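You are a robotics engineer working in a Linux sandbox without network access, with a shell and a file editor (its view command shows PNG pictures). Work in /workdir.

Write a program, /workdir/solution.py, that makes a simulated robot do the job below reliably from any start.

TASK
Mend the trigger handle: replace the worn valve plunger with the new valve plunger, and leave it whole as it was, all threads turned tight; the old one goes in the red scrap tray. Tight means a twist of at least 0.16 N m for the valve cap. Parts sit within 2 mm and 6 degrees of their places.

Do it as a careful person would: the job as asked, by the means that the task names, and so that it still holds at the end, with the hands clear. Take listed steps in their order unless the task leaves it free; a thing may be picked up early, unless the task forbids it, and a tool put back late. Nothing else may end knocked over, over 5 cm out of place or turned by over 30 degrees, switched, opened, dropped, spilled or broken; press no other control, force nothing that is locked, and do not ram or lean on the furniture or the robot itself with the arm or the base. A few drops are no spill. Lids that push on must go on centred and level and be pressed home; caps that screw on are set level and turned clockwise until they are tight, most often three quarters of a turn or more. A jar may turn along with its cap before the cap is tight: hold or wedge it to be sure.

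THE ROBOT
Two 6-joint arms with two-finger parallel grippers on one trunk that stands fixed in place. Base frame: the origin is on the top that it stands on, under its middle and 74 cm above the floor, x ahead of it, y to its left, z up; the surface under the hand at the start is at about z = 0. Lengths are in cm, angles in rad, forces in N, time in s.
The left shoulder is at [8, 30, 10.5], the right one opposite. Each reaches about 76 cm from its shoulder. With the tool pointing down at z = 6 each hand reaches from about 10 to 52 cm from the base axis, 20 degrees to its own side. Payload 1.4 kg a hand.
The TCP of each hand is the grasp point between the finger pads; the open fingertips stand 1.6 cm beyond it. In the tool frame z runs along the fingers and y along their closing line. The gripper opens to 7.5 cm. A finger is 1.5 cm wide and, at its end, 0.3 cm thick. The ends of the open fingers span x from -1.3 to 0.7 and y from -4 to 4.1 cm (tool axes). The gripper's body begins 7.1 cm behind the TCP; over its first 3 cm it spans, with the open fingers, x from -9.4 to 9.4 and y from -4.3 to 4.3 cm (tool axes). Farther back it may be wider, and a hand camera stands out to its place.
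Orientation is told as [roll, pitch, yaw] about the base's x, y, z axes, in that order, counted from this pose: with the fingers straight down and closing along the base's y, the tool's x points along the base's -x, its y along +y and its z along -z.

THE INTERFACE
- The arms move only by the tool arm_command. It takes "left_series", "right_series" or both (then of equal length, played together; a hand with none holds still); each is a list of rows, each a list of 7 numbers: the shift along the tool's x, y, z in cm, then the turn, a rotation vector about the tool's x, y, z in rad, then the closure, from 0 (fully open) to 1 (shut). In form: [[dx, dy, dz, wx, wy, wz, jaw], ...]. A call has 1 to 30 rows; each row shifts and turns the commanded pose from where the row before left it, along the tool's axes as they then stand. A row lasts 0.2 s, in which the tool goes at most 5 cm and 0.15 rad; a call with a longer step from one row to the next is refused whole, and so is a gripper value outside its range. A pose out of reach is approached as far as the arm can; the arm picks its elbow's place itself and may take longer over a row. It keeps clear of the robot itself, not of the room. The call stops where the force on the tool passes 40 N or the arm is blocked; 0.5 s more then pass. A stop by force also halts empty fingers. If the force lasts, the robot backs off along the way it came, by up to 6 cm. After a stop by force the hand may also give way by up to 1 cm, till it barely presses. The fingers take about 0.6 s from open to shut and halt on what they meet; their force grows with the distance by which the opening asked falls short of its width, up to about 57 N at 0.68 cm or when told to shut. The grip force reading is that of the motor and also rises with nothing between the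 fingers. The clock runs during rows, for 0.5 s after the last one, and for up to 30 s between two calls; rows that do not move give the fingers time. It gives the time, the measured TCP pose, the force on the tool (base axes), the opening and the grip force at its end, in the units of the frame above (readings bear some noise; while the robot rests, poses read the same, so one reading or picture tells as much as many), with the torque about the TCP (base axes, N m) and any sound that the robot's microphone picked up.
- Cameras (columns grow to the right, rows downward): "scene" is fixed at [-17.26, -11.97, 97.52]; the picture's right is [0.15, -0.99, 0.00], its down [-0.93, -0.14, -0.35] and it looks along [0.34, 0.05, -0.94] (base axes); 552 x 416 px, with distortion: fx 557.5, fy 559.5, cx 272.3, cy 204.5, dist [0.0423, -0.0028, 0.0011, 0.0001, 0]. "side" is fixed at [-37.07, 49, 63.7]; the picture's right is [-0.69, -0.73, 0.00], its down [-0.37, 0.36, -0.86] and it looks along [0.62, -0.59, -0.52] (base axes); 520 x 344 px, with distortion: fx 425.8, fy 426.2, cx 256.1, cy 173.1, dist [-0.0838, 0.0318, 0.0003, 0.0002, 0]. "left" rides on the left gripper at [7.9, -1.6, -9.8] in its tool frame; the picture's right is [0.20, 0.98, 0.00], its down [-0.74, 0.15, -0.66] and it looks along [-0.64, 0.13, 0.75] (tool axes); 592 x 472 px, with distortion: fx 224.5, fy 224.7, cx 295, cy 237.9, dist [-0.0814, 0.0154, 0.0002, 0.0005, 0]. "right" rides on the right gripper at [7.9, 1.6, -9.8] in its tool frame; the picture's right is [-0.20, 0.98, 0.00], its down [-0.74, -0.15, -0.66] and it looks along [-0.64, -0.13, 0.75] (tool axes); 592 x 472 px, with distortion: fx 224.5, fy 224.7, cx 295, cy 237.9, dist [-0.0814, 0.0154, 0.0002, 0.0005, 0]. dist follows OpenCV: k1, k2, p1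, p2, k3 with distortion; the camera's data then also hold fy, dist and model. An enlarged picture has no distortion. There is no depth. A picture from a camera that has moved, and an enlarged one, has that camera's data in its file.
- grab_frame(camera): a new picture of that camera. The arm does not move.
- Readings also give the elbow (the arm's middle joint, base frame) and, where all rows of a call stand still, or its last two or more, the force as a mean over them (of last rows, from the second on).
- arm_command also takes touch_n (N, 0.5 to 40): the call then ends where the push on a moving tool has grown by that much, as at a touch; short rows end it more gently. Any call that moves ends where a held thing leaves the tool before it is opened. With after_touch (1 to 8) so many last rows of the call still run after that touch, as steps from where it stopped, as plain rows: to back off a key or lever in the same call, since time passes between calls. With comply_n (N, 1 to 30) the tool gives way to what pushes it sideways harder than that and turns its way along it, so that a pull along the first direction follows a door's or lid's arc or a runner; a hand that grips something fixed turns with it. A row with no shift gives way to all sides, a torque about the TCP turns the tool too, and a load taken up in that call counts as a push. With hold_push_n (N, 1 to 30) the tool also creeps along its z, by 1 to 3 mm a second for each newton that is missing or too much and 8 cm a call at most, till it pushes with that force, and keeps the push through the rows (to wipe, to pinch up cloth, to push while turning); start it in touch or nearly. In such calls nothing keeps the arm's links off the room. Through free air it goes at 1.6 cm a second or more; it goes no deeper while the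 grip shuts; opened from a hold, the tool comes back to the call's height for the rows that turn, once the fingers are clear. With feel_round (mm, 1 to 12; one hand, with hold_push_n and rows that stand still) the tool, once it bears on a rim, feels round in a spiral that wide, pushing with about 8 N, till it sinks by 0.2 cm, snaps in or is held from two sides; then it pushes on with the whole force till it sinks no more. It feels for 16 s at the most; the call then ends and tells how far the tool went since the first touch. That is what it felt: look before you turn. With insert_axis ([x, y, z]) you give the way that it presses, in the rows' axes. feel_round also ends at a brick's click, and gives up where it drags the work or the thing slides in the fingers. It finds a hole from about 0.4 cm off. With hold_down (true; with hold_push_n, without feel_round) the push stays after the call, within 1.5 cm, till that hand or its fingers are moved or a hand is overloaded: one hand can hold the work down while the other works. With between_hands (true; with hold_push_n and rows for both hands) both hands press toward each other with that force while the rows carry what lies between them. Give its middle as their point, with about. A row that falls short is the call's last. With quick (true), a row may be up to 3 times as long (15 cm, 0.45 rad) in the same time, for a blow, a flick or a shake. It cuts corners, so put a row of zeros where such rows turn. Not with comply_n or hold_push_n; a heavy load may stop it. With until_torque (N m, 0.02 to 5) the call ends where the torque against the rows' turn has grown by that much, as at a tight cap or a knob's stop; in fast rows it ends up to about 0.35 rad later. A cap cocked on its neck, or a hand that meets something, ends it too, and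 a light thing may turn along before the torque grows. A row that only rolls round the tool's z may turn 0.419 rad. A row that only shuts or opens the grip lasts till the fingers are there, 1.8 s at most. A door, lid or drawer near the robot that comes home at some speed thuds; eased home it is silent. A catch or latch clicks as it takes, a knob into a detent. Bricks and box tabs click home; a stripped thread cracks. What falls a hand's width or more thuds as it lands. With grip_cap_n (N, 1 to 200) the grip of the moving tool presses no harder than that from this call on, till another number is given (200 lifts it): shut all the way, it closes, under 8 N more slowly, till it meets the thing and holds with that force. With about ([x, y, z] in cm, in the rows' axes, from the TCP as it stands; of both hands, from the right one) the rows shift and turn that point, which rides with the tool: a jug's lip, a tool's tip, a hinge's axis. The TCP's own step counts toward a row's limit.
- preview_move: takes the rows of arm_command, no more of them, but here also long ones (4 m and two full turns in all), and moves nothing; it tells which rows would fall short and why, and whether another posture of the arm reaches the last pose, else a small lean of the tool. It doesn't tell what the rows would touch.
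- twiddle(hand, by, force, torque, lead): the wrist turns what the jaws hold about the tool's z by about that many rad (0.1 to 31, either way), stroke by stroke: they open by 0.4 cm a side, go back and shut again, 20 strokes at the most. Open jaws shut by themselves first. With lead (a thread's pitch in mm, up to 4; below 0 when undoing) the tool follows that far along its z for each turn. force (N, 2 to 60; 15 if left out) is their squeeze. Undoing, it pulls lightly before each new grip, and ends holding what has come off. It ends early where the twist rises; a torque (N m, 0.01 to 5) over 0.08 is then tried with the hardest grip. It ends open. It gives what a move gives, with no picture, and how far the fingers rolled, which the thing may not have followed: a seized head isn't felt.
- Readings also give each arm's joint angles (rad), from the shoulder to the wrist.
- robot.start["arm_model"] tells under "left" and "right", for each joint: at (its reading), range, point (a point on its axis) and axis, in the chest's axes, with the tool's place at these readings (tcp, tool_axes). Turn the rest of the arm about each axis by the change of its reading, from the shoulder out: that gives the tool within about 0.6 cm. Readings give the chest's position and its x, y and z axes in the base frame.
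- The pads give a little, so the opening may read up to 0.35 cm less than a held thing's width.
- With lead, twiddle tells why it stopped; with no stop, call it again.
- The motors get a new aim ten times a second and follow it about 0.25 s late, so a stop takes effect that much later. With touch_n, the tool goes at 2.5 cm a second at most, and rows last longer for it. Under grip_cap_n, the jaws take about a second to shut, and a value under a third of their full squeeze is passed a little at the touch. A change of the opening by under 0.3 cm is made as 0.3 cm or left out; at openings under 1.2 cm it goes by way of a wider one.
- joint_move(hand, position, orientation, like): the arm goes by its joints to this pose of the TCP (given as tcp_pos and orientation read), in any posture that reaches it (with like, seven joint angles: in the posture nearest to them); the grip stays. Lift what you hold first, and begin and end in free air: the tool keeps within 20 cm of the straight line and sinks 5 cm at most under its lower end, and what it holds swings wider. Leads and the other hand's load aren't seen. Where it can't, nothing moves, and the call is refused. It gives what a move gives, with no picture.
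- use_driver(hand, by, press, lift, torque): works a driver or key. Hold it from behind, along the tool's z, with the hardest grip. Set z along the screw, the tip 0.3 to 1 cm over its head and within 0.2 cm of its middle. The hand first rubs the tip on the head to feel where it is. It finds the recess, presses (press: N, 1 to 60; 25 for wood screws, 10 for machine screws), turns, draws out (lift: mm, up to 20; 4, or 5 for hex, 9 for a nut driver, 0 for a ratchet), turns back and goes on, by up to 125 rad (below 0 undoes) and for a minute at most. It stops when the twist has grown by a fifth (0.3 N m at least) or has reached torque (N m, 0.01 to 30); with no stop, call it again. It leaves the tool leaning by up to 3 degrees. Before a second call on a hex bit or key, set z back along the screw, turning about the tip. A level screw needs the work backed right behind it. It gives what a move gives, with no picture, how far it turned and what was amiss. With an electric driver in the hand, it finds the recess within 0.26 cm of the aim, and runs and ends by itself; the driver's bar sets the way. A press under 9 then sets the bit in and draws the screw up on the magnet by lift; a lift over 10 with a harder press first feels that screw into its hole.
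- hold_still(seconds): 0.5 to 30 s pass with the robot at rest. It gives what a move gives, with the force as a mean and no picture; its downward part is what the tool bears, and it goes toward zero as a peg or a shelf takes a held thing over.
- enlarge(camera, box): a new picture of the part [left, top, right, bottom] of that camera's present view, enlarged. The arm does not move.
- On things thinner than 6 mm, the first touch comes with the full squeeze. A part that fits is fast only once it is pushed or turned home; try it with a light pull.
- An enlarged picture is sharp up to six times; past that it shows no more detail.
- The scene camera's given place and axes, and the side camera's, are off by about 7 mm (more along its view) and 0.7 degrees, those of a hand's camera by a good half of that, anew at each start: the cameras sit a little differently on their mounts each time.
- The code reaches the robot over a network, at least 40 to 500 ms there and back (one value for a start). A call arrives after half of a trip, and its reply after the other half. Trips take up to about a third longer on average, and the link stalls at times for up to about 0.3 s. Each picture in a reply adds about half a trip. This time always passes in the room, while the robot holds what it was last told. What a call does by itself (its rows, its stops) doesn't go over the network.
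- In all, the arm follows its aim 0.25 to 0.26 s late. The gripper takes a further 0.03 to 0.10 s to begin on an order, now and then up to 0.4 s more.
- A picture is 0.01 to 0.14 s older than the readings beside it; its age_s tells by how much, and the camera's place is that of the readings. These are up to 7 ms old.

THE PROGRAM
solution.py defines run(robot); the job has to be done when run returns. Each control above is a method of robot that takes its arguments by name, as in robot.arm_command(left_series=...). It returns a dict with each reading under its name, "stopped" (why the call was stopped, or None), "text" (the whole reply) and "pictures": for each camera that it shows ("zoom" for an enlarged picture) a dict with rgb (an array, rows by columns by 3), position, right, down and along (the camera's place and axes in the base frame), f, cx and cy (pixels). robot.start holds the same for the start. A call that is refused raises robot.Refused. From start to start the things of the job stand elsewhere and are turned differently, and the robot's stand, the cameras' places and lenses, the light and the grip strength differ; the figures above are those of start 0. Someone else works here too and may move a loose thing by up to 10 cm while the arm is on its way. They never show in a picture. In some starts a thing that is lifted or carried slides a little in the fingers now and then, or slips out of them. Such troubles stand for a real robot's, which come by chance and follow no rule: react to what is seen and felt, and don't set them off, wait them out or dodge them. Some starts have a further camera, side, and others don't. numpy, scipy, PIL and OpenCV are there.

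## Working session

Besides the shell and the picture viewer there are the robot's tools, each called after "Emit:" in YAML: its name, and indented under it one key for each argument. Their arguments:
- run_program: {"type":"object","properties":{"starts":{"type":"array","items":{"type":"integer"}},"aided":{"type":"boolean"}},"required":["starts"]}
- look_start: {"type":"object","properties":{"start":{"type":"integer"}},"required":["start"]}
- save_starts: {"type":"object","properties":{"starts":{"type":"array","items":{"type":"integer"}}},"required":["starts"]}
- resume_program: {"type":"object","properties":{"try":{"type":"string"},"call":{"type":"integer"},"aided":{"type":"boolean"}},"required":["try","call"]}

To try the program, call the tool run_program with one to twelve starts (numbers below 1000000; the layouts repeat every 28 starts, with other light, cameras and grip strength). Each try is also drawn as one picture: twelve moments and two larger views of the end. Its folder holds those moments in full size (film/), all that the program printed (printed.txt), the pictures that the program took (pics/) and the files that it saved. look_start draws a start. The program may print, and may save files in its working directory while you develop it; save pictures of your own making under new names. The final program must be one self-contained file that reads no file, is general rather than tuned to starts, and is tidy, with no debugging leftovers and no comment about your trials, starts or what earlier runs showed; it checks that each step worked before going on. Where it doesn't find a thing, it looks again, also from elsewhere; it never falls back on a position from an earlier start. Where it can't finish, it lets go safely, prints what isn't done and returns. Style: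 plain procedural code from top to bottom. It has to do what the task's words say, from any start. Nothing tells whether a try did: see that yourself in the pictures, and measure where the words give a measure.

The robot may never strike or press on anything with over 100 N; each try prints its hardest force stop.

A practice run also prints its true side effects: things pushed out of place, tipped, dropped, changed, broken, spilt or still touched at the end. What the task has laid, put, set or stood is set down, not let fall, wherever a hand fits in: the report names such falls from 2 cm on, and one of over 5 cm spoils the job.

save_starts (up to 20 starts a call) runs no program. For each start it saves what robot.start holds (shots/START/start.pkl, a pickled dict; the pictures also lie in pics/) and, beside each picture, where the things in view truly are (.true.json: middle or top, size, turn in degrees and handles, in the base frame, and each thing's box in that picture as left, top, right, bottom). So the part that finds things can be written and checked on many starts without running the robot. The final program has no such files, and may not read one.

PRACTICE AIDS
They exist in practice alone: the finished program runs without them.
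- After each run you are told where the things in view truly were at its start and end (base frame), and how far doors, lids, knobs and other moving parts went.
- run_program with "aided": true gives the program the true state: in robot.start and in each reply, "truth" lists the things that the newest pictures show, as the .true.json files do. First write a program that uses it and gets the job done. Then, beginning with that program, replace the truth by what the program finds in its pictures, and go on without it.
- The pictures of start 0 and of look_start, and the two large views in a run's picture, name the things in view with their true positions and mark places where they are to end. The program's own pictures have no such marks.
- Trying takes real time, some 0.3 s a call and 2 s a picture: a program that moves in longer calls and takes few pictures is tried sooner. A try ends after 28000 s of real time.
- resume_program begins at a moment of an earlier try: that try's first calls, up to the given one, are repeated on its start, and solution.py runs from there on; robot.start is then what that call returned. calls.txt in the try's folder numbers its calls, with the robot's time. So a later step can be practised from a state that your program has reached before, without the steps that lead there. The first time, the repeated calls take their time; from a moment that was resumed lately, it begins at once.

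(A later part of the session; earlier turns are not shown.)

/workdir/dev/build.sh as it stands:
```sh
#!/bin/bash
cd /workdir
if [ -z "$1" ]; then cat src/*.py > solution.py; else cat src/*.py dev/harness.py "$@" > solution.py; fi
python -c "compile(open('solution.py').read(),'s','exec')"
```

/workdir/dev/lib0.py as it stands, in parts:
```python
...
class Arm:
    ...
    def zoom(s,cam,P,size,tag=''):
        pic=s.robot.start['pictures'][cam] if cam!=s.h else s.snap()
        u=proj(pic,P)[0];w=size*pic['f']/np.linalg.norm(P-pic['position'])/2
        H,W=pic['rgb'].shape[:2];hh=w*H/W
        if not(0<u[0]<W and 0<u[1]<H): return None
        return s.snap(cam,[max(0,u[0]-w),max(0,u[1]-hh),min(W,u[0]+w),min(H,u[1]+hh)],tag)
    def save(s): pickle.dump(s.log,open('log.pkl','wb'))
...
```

View /workdir/dev/m3568b.png

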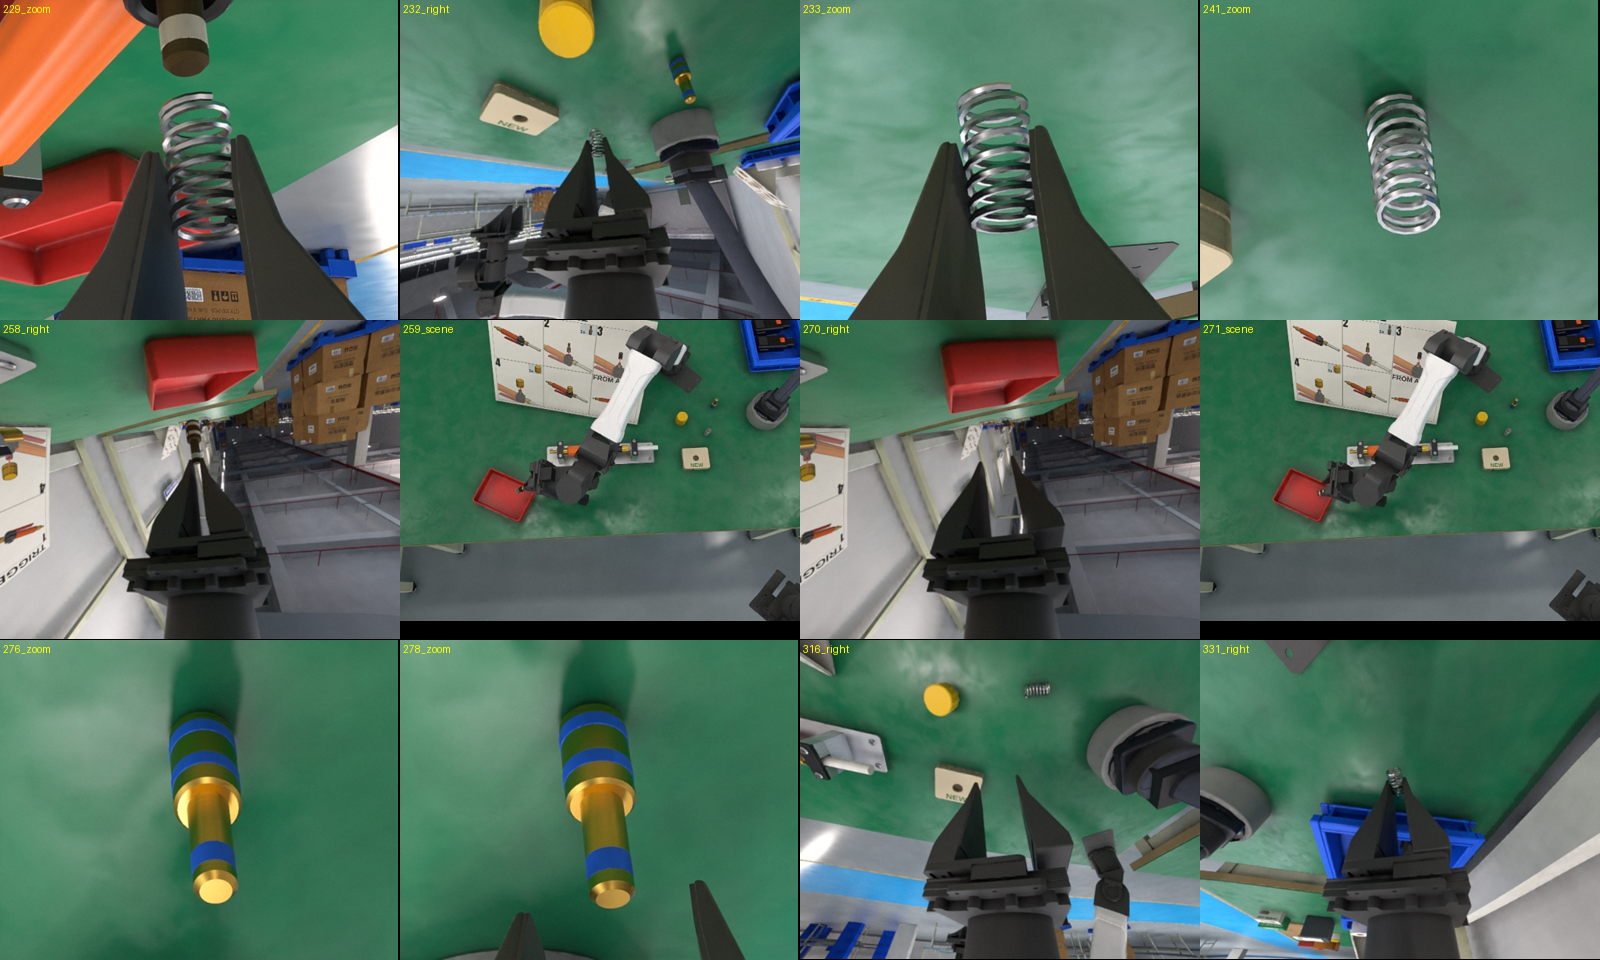

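Emit:
resume_program:
  try: "054_start3568"
  call: 543

```text
start 3568: the program ran to its end; ended at 1102 s after 14 calls; force stops 0; side effects: none; picture: runs/055_start3568/film.png
truly, at the start (base frame, cm): new valve plunger middle [8.0, -12.4, 2.3], turned 45.0 degrees; valve cap middle [39.2, -24.4, 7.6], turned 135.0 degrees; red scrap tray top [67.5, -37.4, 0.4], turned 108.0 degrees; leaflet middle [30.1, -47.6, 13.3], turned 122.0 degrees; spares board middle [24.4, -6.0, 0.8], turned 135.0 degrees; red scrap tray middle [67.5, -37.4, 1.5], turned 108.0 degrees
truly, at the end (base frame, cm): new valve plunger middle [39.3, -24.4, 6.3], turned -91.0 degrees; valve cap middle [39.2, -24.4, 7.6], turned 57.0 degrees; worn valve plunger middle [63.1, -34.1, 1.1], turned 50.0 degrees; red scrap tray top [67.5, -37.4, 0.4], turned 108.0 degrees; leaflet middle [30.5, -48.0, 13.3], turned 122.0 degrees; spares board middle [24.4, -6.0, 0.8], turned 135.0 degrees; red scrap tray middle [67.5, -37.4, 1.5], turned 108.0 degrees
gap 2.88 held 0.43, wrist alone 0.06, on the cap 0.37
```

Emit:
resume_program:
  try: "054_start3684"
  call: 292

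```text
start 3684: the program ran to its end; ended at 545 s after 14 calls; force stops 0; side effects: none; picture: runs/056_start3684/film.png
truly, at the start (base frame, cm): new valve plunger middle [11.8, -18.4, 2.3], turned -46.0 degrees; valve cap middle [39.2, -24.4, 7.6], turned 135.0 degrees; red scrap tray top [60.5, -32.8, 0.4], turned 129.0 degrees; leaflet middle [30.6, -49.6, 13.3], turned 128.0 degrees; red scrap tray middle [60.5, -32.8, 1.5], turned 129.0 degrees; spares board middle [24.4, -6.0, 0.8], turned 135.0 degrees
truly, at the end (base frame, cm): new valve plunger middle [39.3, -24.4, 6.3], turned 16.0 degrees; valve cap middle [39.2, -24.4, 7.6], turned -140.0 degrees; worn valve plunger middle [58.3, -30.9, 1.1], turned 41.0 degrees; red scrap tray top [60.5, -32.8, 0.4], turned 129.0 degrees; red scrap tray middle [60.5, -32.8, 1.5], turned 129.0 degrees; spares board middle [24.4, -6.0, 0.8], turned 135.0 degrees; leaflet middle [30.6, -49.6, 13.3], turned 128.0 degrees
gap 2.88 held 0.36, wrist alone 0.07, on the cap 0.29
```

Emit:
resume_program:
  try: "054_start3539"
  call: 294

```text
start 3539: the program ran to its end; ended at 544 s after 14 calls; force stops 0; side effects: none; picture: runs/057_start3539/film.png
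truly, at the start (base frame, cm): new valve plunger middle [21.5, 17.9, 2.3], turned 180.0 degrees; valve cap middle [14.5, 20.0, 7.6], turned -90.0 degrees; red scrap tray top [10.8, 52.5, 0.4], turned -92.0 degrees; leaflet middle [40.4, 21.4, 13.3], turned -81.0 degrees; plain trigger housing middle [46.9, -30.9, 2.3], turned -91.0 degrees; returns bench stock tray middle [50.0, -31.0, 2.3], turned -89.0 degrees; plain trigger housing middle [53.1, -30.8, 2.3], turned -86.0 degrees; spares board middle [12.0, -3.5, 0.8], turned -90.0 degrees; red scrap tray middle [10.8, 52.5, 1.5], turned -92.0 degrees
truly, at the end (base frame, cm): new valve plunger middle [14.5, 20.0, 6.3], turned 179.0 degrees; valve cap middle [14.5, 20.0, 7.6], turned -44.0 degrees; worn valve plunger middle [10.9, 53.1, 2.7], turned 27.0 degrees; red scrap tray top [10.8, 52.5, 0.4], turned -92.0 degrees; plain trigger housing middle [46.9, -30.9, 2.3], turned -91.0 degrees; returns bench stock tray middle [50.0, -31.0, 2.3], turned -89.0 degrees; plain trigger housing middle [53.1, -30.8, 2.3], turned -86.0 degrees; leaflet middle [40.4, 21.4, 13.3], turned -81.0 degrees; spares board middle [12.0, -3.5, 0.8], turned -90.0 degrees; red scrap tray middle [10.8, 52.5, 1.5], turned -92.0 degrees
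gap 2.89 held 0.34, wrist alone 0.08, on the cap 0.26
```

Emit:
resume_program:
  try: "054_start3510"
  call: 304

```text
start 3510: the program ran to its end; ended at 645 s after 14 calls; force stops 0; side effects: none; picture: runs/058_start3510/film.png
truly, at the start (base frame, cm): new valve plunger middle [9.9, -55.8, 2.3], turned 176.0 degrees; valve cap middle [14.5, -20.0, 7.6], turned -90.0 degrees; red scrap tray top [20.5, 12.1, 0.4], turned -97.0 degrees; leaflet middle [47.8, -26.3, 13.3], turned -89.0 degrees; red scrap tray middle [20.5, 12.1, 1.5], turned -97.0 degrees
truly, at the end (base frame, cm): new valve plunger middle [14.5, -20.0, 6.3], turned -64.0 degrees; valve cap middle [14.5, -20.0, 7.6], turned -60.0 degrees; red scrap tray top [20.5, 12.1, 0.4], turned -97.0 degrees; spares board middle [12.0, -43.5, 0.8], turned -90.0 degrees; red scrap tray middle [20.5, 12.1, 1.5], turned -97.0 degrees; leaflet middle [47.8, -26.3, 13.3], turned -89.0 degrees
gap 2.92 held 0.66, wrist alone 0.06, on the cap 0.60
```

```bash
cd /workdir && cat solution.py
```

```text
import numpy as np
def run(robot):
    hand = min(("left", "right"), key=lambda h: robot.start[h + "_finger_gap"])
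    def go(roll, jaw):
        return robot.arm_command(**{hand + "_series": [[0, 0, 0, 0, 0, roll, jaw]]})[hand + "_torque"][2]
    held = np.mean([go(0, 1) for _ in range(6)])
    go(0, 0.36); go(0.06, 0.36)
    free = np.mean([go(roll, 0.36) for roll in (0.05, 0, 0, 0.05, 0, 0)])
    print("gap %.2f held %.2f, wrist alone %.2f, on the cap %.2f" % (robot.start[hand + "_finger_gap"], held, free, held - free))
```

Emit:
resume_program:
  try: "054_start3481"
  call: 304

```text
start 3481: the program ran to its end; ended at 561 s after 14 calls; force stops 0; side effects: none; picture: runs/059_start3481/film.png
truly, at the start (base frame, cm): new valve plunger middle [6.0, -12.6, 2.3], turned 30.0 degrees; valve cap middle [14.5, -20.0, 7.6], turned -90.0 degrees; red scrap tray top [22.6, 8.2, 0.4], turned -120.0 degrees; spares board middle [12.0, -43.5, 0.8], turned -90.0 degrees; leaflet middle [35.3, -28.4, 13.3], turned -71.0 degrees; red scrap tray middle [22.6, 8.2, 1.5], turned -120.0 degrees; plain trigger housing middle [46.9, -70.9, 2.3], turned -91.0 degrees; returns bench stock tray middle [50.0, -71.0, 2.3], turned -89.0 degrees; plain trigger housing middle [53.1, -70.8, 2.3], turned -86.0 degrees
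truly, at the end (base frame, cm): valve cap middle [14.5, -20.0, 7.6], turned -51.0 degrees; worn valve plunger middle [22.4, 7.6, 2.7], turned -96.0 degrees; red scrap tray top [22.6, 8.2, 0.4], turned -120.0 degrees; leaflet middle [35.3, -28.4, 13.3], turned -71.0 degrees; spares board middle [12.0, -43.5, 0.8], turned -90.0 degrees; red scrap tray middle [22.6, 8.2, 1.5], turned -120.0 degrees
gap 2.88 held 0.30, wrist alone 0.07, on the cap 0.23
```

Emit:
resume_program:
  try: "054_start3597"
  call: 308

```text
start 3597: the program ran to its end; ended at 585 s after 14 calls; force stops 0; side effects: none; picture: runs/060_start3597/film.png
truly, at the start (base frame, cm): new valve plunger middle [45.1, -22.8, 2.3], turned -139.0 degrees; valve cap middle [39.2, -24.4, 7.6], turned 135.0 degrees; red scrap tray top [60.5, -31.2, 0.4], turned 98.0 degrees; red scrap tray middle [60.5, -31.2, 1.5], turned 98.0 degrees; leaflet middle [24.3, -55.1, 13.3], turned 140.0 degrees; spares board middle [24.4, -6.0, 0.8], turned 135.0 degrees
truly, at the end (base frame, cm): new valve plunger middle [39.3, -24.4, 6.3], turned -163.0 degrees; valve cap middle [39.2, -24.4, 7.6], turned 172.0 degrees; worn valve plunger middle [58.9, -32.4, 2.7], turned 147.0 degrees; red scrap tray top [60.5, -31.2, 0.4], turned 98.0 degrees; red scrap tray middle [60.5, -31.2, 1.5], turned 98.0 degrees; spares board middle [24.4, -6.0, 0.8], turned 135.0 degrees; leaflet middle [24.3, -55.1, 13.3], turned 140.0 degrees
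gap 2.88 held 0.34, wrist alone 0.08, on the cap 0.26
```

Emit:
resume_program:
  try: "054_start3626"
  call: 319

```text
start 3626: the program ran to its end; ended at 566 s after 14 calls; force stops 0; side effects: none; picture: runs/061_start3626/film.png
truly, at the start (base frame, cm): new valve plunger middle [19.2, 15.5, 2.3], turned 128.0 degrees; valve cap middle [14.5, 20.0, 7.6], turned -90.0 degrees; red scrap tray top [10.6, 48.9, 0.4], turned -61.0 degrees; plain trigger housing middle [46.9, -30.9, 2.3], turned -91.0 degrees; returns bench stock tray middle [50.0, -31.0, 2.3], turned -89.0 degrees; plain trigger housing middle [53.1, -30.8, 2.3], turned -86.0 degrees; leaflet middle [46.1, 21.7, 13.3], turned -73.0 degrees; red scrap tray middle [10.6, 48.9, 1.5], turned -61.0 degrees; spares board middle [12.0, -3.5, 0.8], turned -90.0 degrees
truly, at the end (base frame, cm): new valve plunger middle [14.5, 20.0, 6.3], turned 77.0 degrees; valve cap middle [14.5, 20.0, 7.6], turned -37.0 degrees; red scrap tray top [10.6, 48.9, 0.4], turned -61.0 degrees; plain trigger housing middle [46.9, -30.9, 2.3], turned -91.0 degrees; returns bench stock tray middle [50.0, -31.0, 2.3], turned -89.0 degrees; plain trigger housing middle [53.1, -30.8, 2.3], turned -86.0 degrees; spares board middle [12.0, -3.5, 0.8], turned -90.0 degrees; red scrap tray middle [10.6, 48.9, 1.5], turned -61.0 degrees; leaflet middle [46.1, 21.7, 13.3], turned -73.0 degrees
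gap 2.89 held 0.29, wrist alone 0.08, on the cap 0.22
```

Emit:
resume_program:
  try: "054_start3655"
  call: 310

```text
start 3655: the program ran to its end; ended at 599 s after 14 calls; force stops 0; side effects: none; picture: runs/062_start3655/film.png
truly, at the start (base frame, cm): new valve plunger middle [19.4, -4.0, 2.3], turned -94.0 degrees; valve cap middle [14.5, 20.0, 7.6], turned -90.0 degrees; red scrap tray top [6.4, 49.6, 0.4], turned -97.0 degrees; plain trigger housing middle [46.9, -30.9, 2.3], turned -91.0 degrees; leaflet middle [42.3, 24.3, 13.3], turned -93.0 degrees; returns bench stock tray middle [50.0, -31.0, 2.3], turned -89.0 degrees; plain trigger housing middle [53.1, -30.8, 2.3], turned -86.0 degrees; red scrap tray middle [6.4, 49.6, 1.5], turned -97.0 degrees; spares board middle [12.0, -3.5, 0.8], turned -90.0 degrees
truly, at the end (base frame, cm): new valve plunger middle [14.5, 20.0, 6.3], turned -65.0 degrees; valve cap middle [14.5, 20.0, 7.6], turned -41.0 degrees; worn valve plunger middle [5.5, 49.8, 2.7], turned 51.0 degrees; red scrap tray top [6.4, 49.6, 0.4], turned -97.0 degrees; plain trigger housing middle [46.9, -30.9, 2.3], turned -91.0 degrees; returns bench stock tray middle [50.0, -31.0, 2.3], turned -89.0 degrees; plain trigger housing middle [53.1, -30.8, 2.3], turned -86.0 degrees; spares board middle [12.0, -3.5, 0.8], turned -90.0 degrees; leaflet middle [42.3, 24.3, 13.3], turned -93.0 degrees; red scrap tray middle [6.4, 49.6, 1.5], turned -97.0 degrees
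gap 2.87 held 0.36, wrist alone 0.07, on the cap 0.28
```

Emit:
resume_program:
  try: "054_start3713"
  call: 300

```text
start 3713: the program ran to its end; ended at 580 s after 14 calls; force stops 0; side effects: none; picture: runs/063_start3713/film.png
truly, at the start (base frame, cm): new valve plunger middle [11.7, 3.7, 2.3], turned 92.0 degrees; valve cap middle [14.5, 20.0, 7.6], turned -90.0 degrees; red scrap tray top [17.4, 53.0, 0.4], turned -112.0 degrees; plain trigger housing middle [46.9, -30.9, 2.3], turned -91.0 degrees; returns bench stock tray middle [50.0, -31.0, 2.3], turned -89.0 degrees; plain trigger housing middle [53.1, -30.8, 2.3], turned -86.0 degrees; leaflet middle [46.7, 23.6, 13.3], turned -71.0 degrees; red scrap tray middle [17.4, 53.0, 1.5], turned -112.0 degrees; spares board middle [12.0, -3.5, 0.8], turned -90.0 degrees
truly, at the end (base frame, cm): new valve plunger middle [14.5, 20.0, 6.3], turned 97.0 degrees; valve cap middle [14.5, 20.0, 7.6], turned -43.0 degrees; worn valve plunger middle [17.7, 52.5, 2.7], turned 11.0 degrees; red scrap tray top [17.4, 53.0, 0.4], turned -112.0 degrees; plain trigger housing middle [46.9, -30.9, 2.3], turned -91.0 degrees; returns bench stock tray middle [50.0, -31.0, 2.3], turned -89.0 degrees; plain trigger housing middle [53.1, -30.8, 2.3], turned -86.0 degrees; spares board middle [12.0, -3.5, 0.8], turned -90.0 degrees; leaflet middle [46.7, 23.6, 13.3], turned -71.0 degrees; red scrap tray middle [17.4, 53.0, 1.5], turned -112.0 degrees
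gap 2.88 held 0.33, wrist alone 0.09, on the cap 0.24
```

Emit:
resume_program:
  try: "054_start3742"
  call: 321

```text
start 3742: the program ran to its end; ended at 539 s after 14 calls; force stops 0; side effects: none; picture: runs/064_start3742/film.png
truly, at the start (base frame, cm): new valve plunger middle [52.1, 31.3, 2.3], turned -6.0 degrees; valve cap middle [39.2, 24.4, 7.6], turned 45.0 degrees; red scrap tray top [38.4, 4.0, 0.4], turned 59.0 degrees; spares board middle [57.6, 39.2, 0.8], turned 45.0 degrees; leaflet middle [27.3, 52.6, 13.3], turned 30.0 degrees; red scrap tray middle [38.4, 4.0, 1.5], turned 59.0 degrees
truly, at the end (base frame, cm): new valve plunger middle [39.2, 24.4, 6.2], turned 64.0 degrees; valve cap middle [39.2, 24.4, 7.6], turned 90.0 degrees; worn valve plunger middle [37.0, 5.3, 2.7], turned 16.0 degrees; red scrap tray top [38.4, 4.0, 0.4], turned 59.0 degrees; red scrap tray middle [38.4, 4.0, 1.5], turned 59.0 degrees; spares board middle [57.6, 39.2, 0.8], turned 45.0 degrees; leaflet middle [27.3, 52.6, 13.3], turned 30.0 degrees
gap 2.88 held 0.34, wrist alone 0.07, on the cap 0.27
```

```bash
cd /workdir && dev/build.sh && md5sum solution.py runs/05[034]_start*/solution.py | awk '{print $1}' | sort | uniq -c && wc -l solution.py && tail -n 5 solution.py && for d in runs/050_* runs/053_* runs/054_*; do echo "${d#runs/} calls=$(grep -c '^[0-9]' $d/calls.txt) joint=$(grep -c joint_move $d/calls.txt) zoom=$(grep -c enlarge $d/calls.txt) frames=$(grep -c grab_frame $d/calls.txt) $(cat $d/printed.txt | tr '\n' ' ')"; done
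python - <<'EOF'
import glob
from PIL import Image, ImageDraw
fs=sorted(f for f in glob.glob('/workdir/runs/053_start3249/pics/*zoom.png'))
W,H=230,190
n=len(fs); im=Image.new('RGB',(W*6,H*((n+5)//6)))
for i,f in enumerate(fs):
    p=Image.open(f).convert('RGB'); p.thumbnail((W,H)); im.paste(p,((i%6)*W,(i//6)*H))
    ImageDraw.Draw(im).text(((i%6)*W+3,(i//6)*H+3),f.split('/')[-1],fill=(255,255,0))
im.save('/workdir/dev/m3249.png')
EOF
```

```text
     31 9520c5a50363cd3b50b9381c9b144ad7
2004 solution.py
        withdraw(job)
    except troubles as trouble:
        print(f"Could not take the hand clear: {trouble}.")
    if undone:
        print(f"Not done: {'; '.join(undone)}.")
050_start2901 calls=318 joint=0 zoom=24 frames=19 
050_start2930 calls=339 joint=0 zoom=21 frames=15 
050_start2959 calls=309 joint=0 zoom=23 frames=15 
050_start2988 calls=303 joint=0 zoom=20 frames=15 
050_start3017 calls=338 joint=0 zoom=23 frames=16 
050_start3046 calls=320 joint=0 zoom=20 frames=15 
050_start3075 calls=306 joint=0 zoom=20 frames=15 
050_start3104 calls=301 joint=0 zoom=22 frames=15 
050_start3133 calls=309 joint=0 zoom=22 frames=15 
050_start3162 calls=310 joint=0 zoom=20 frames=15 Picking up again: the worn plunger slipped out of the fingers. 
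053_start3191 calls=302 joint=0 zoom=20 frames=15 
053_start3220 calls=345 joint=0 zoom=20 frames=15 Picking up again: the worn plunger slipped out of the fingers. 
053_start3249 calls=380 joint=0 zoom=32 frames=18 
053_start3278 calls=317 joint=0 zoom=20 frames=15 
053_start3307 calls=315 joint=0 zoom=20 frames=15 
053_start3336 calls=299 joint=0 zoom=20 frames=15 
053_start3365 calls=315 joint=0 zoom=26 frames=17 
053_start3394 calls=304 joint=0 zoom=22 frames=15 
053_start3423 calls=452 joint=0 zoom=41 frames=32 Picking up again: the new plunger slipped out of the fingers. 
053_start3452 calls=305 joint=1 zoom=20 frames=18 
054_start3481 calls=309 joint=0 zoom=21 frames=15 
054_start3510 calls=309 joint=0 zoom=22 frames=15 Picking up again: the worn plunger slipped out of the fingers. 
054_start3539 calls=299 joint=0 zoom=20 frames=15 
054_start3568 calls=548 joint=9 zoom=32 frames=22 
054_start3597 calls=313 joint=0 zoom=23 frames=15 
054_start3626 calls=324 joint=0 zoom=22 frames=15 
054_start3655 calls=315 joint=0 zoom=25 frames=16 
054_start3684 calls=297 joint=0 zoom=20 frames=15 
054_start3713 calls=305 joint=0 zoom=20 frames=15 
054_start3742 calls=326 joint=0 zoom=23 frames=15 
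```

View /workdir/dev/m3249.png

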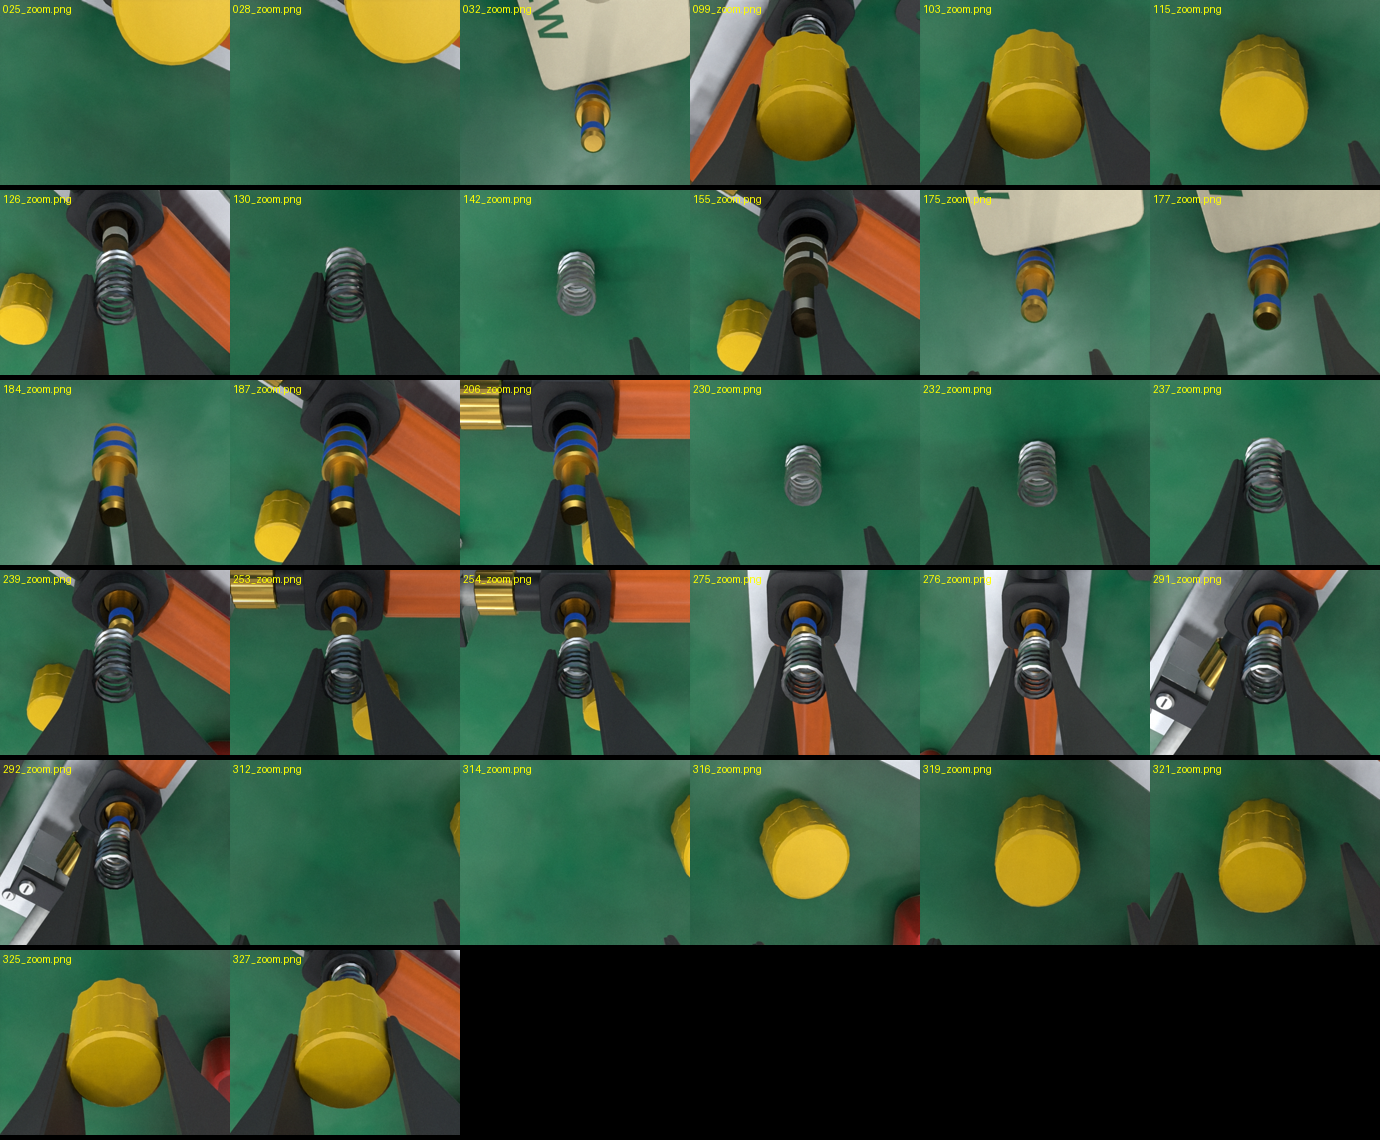

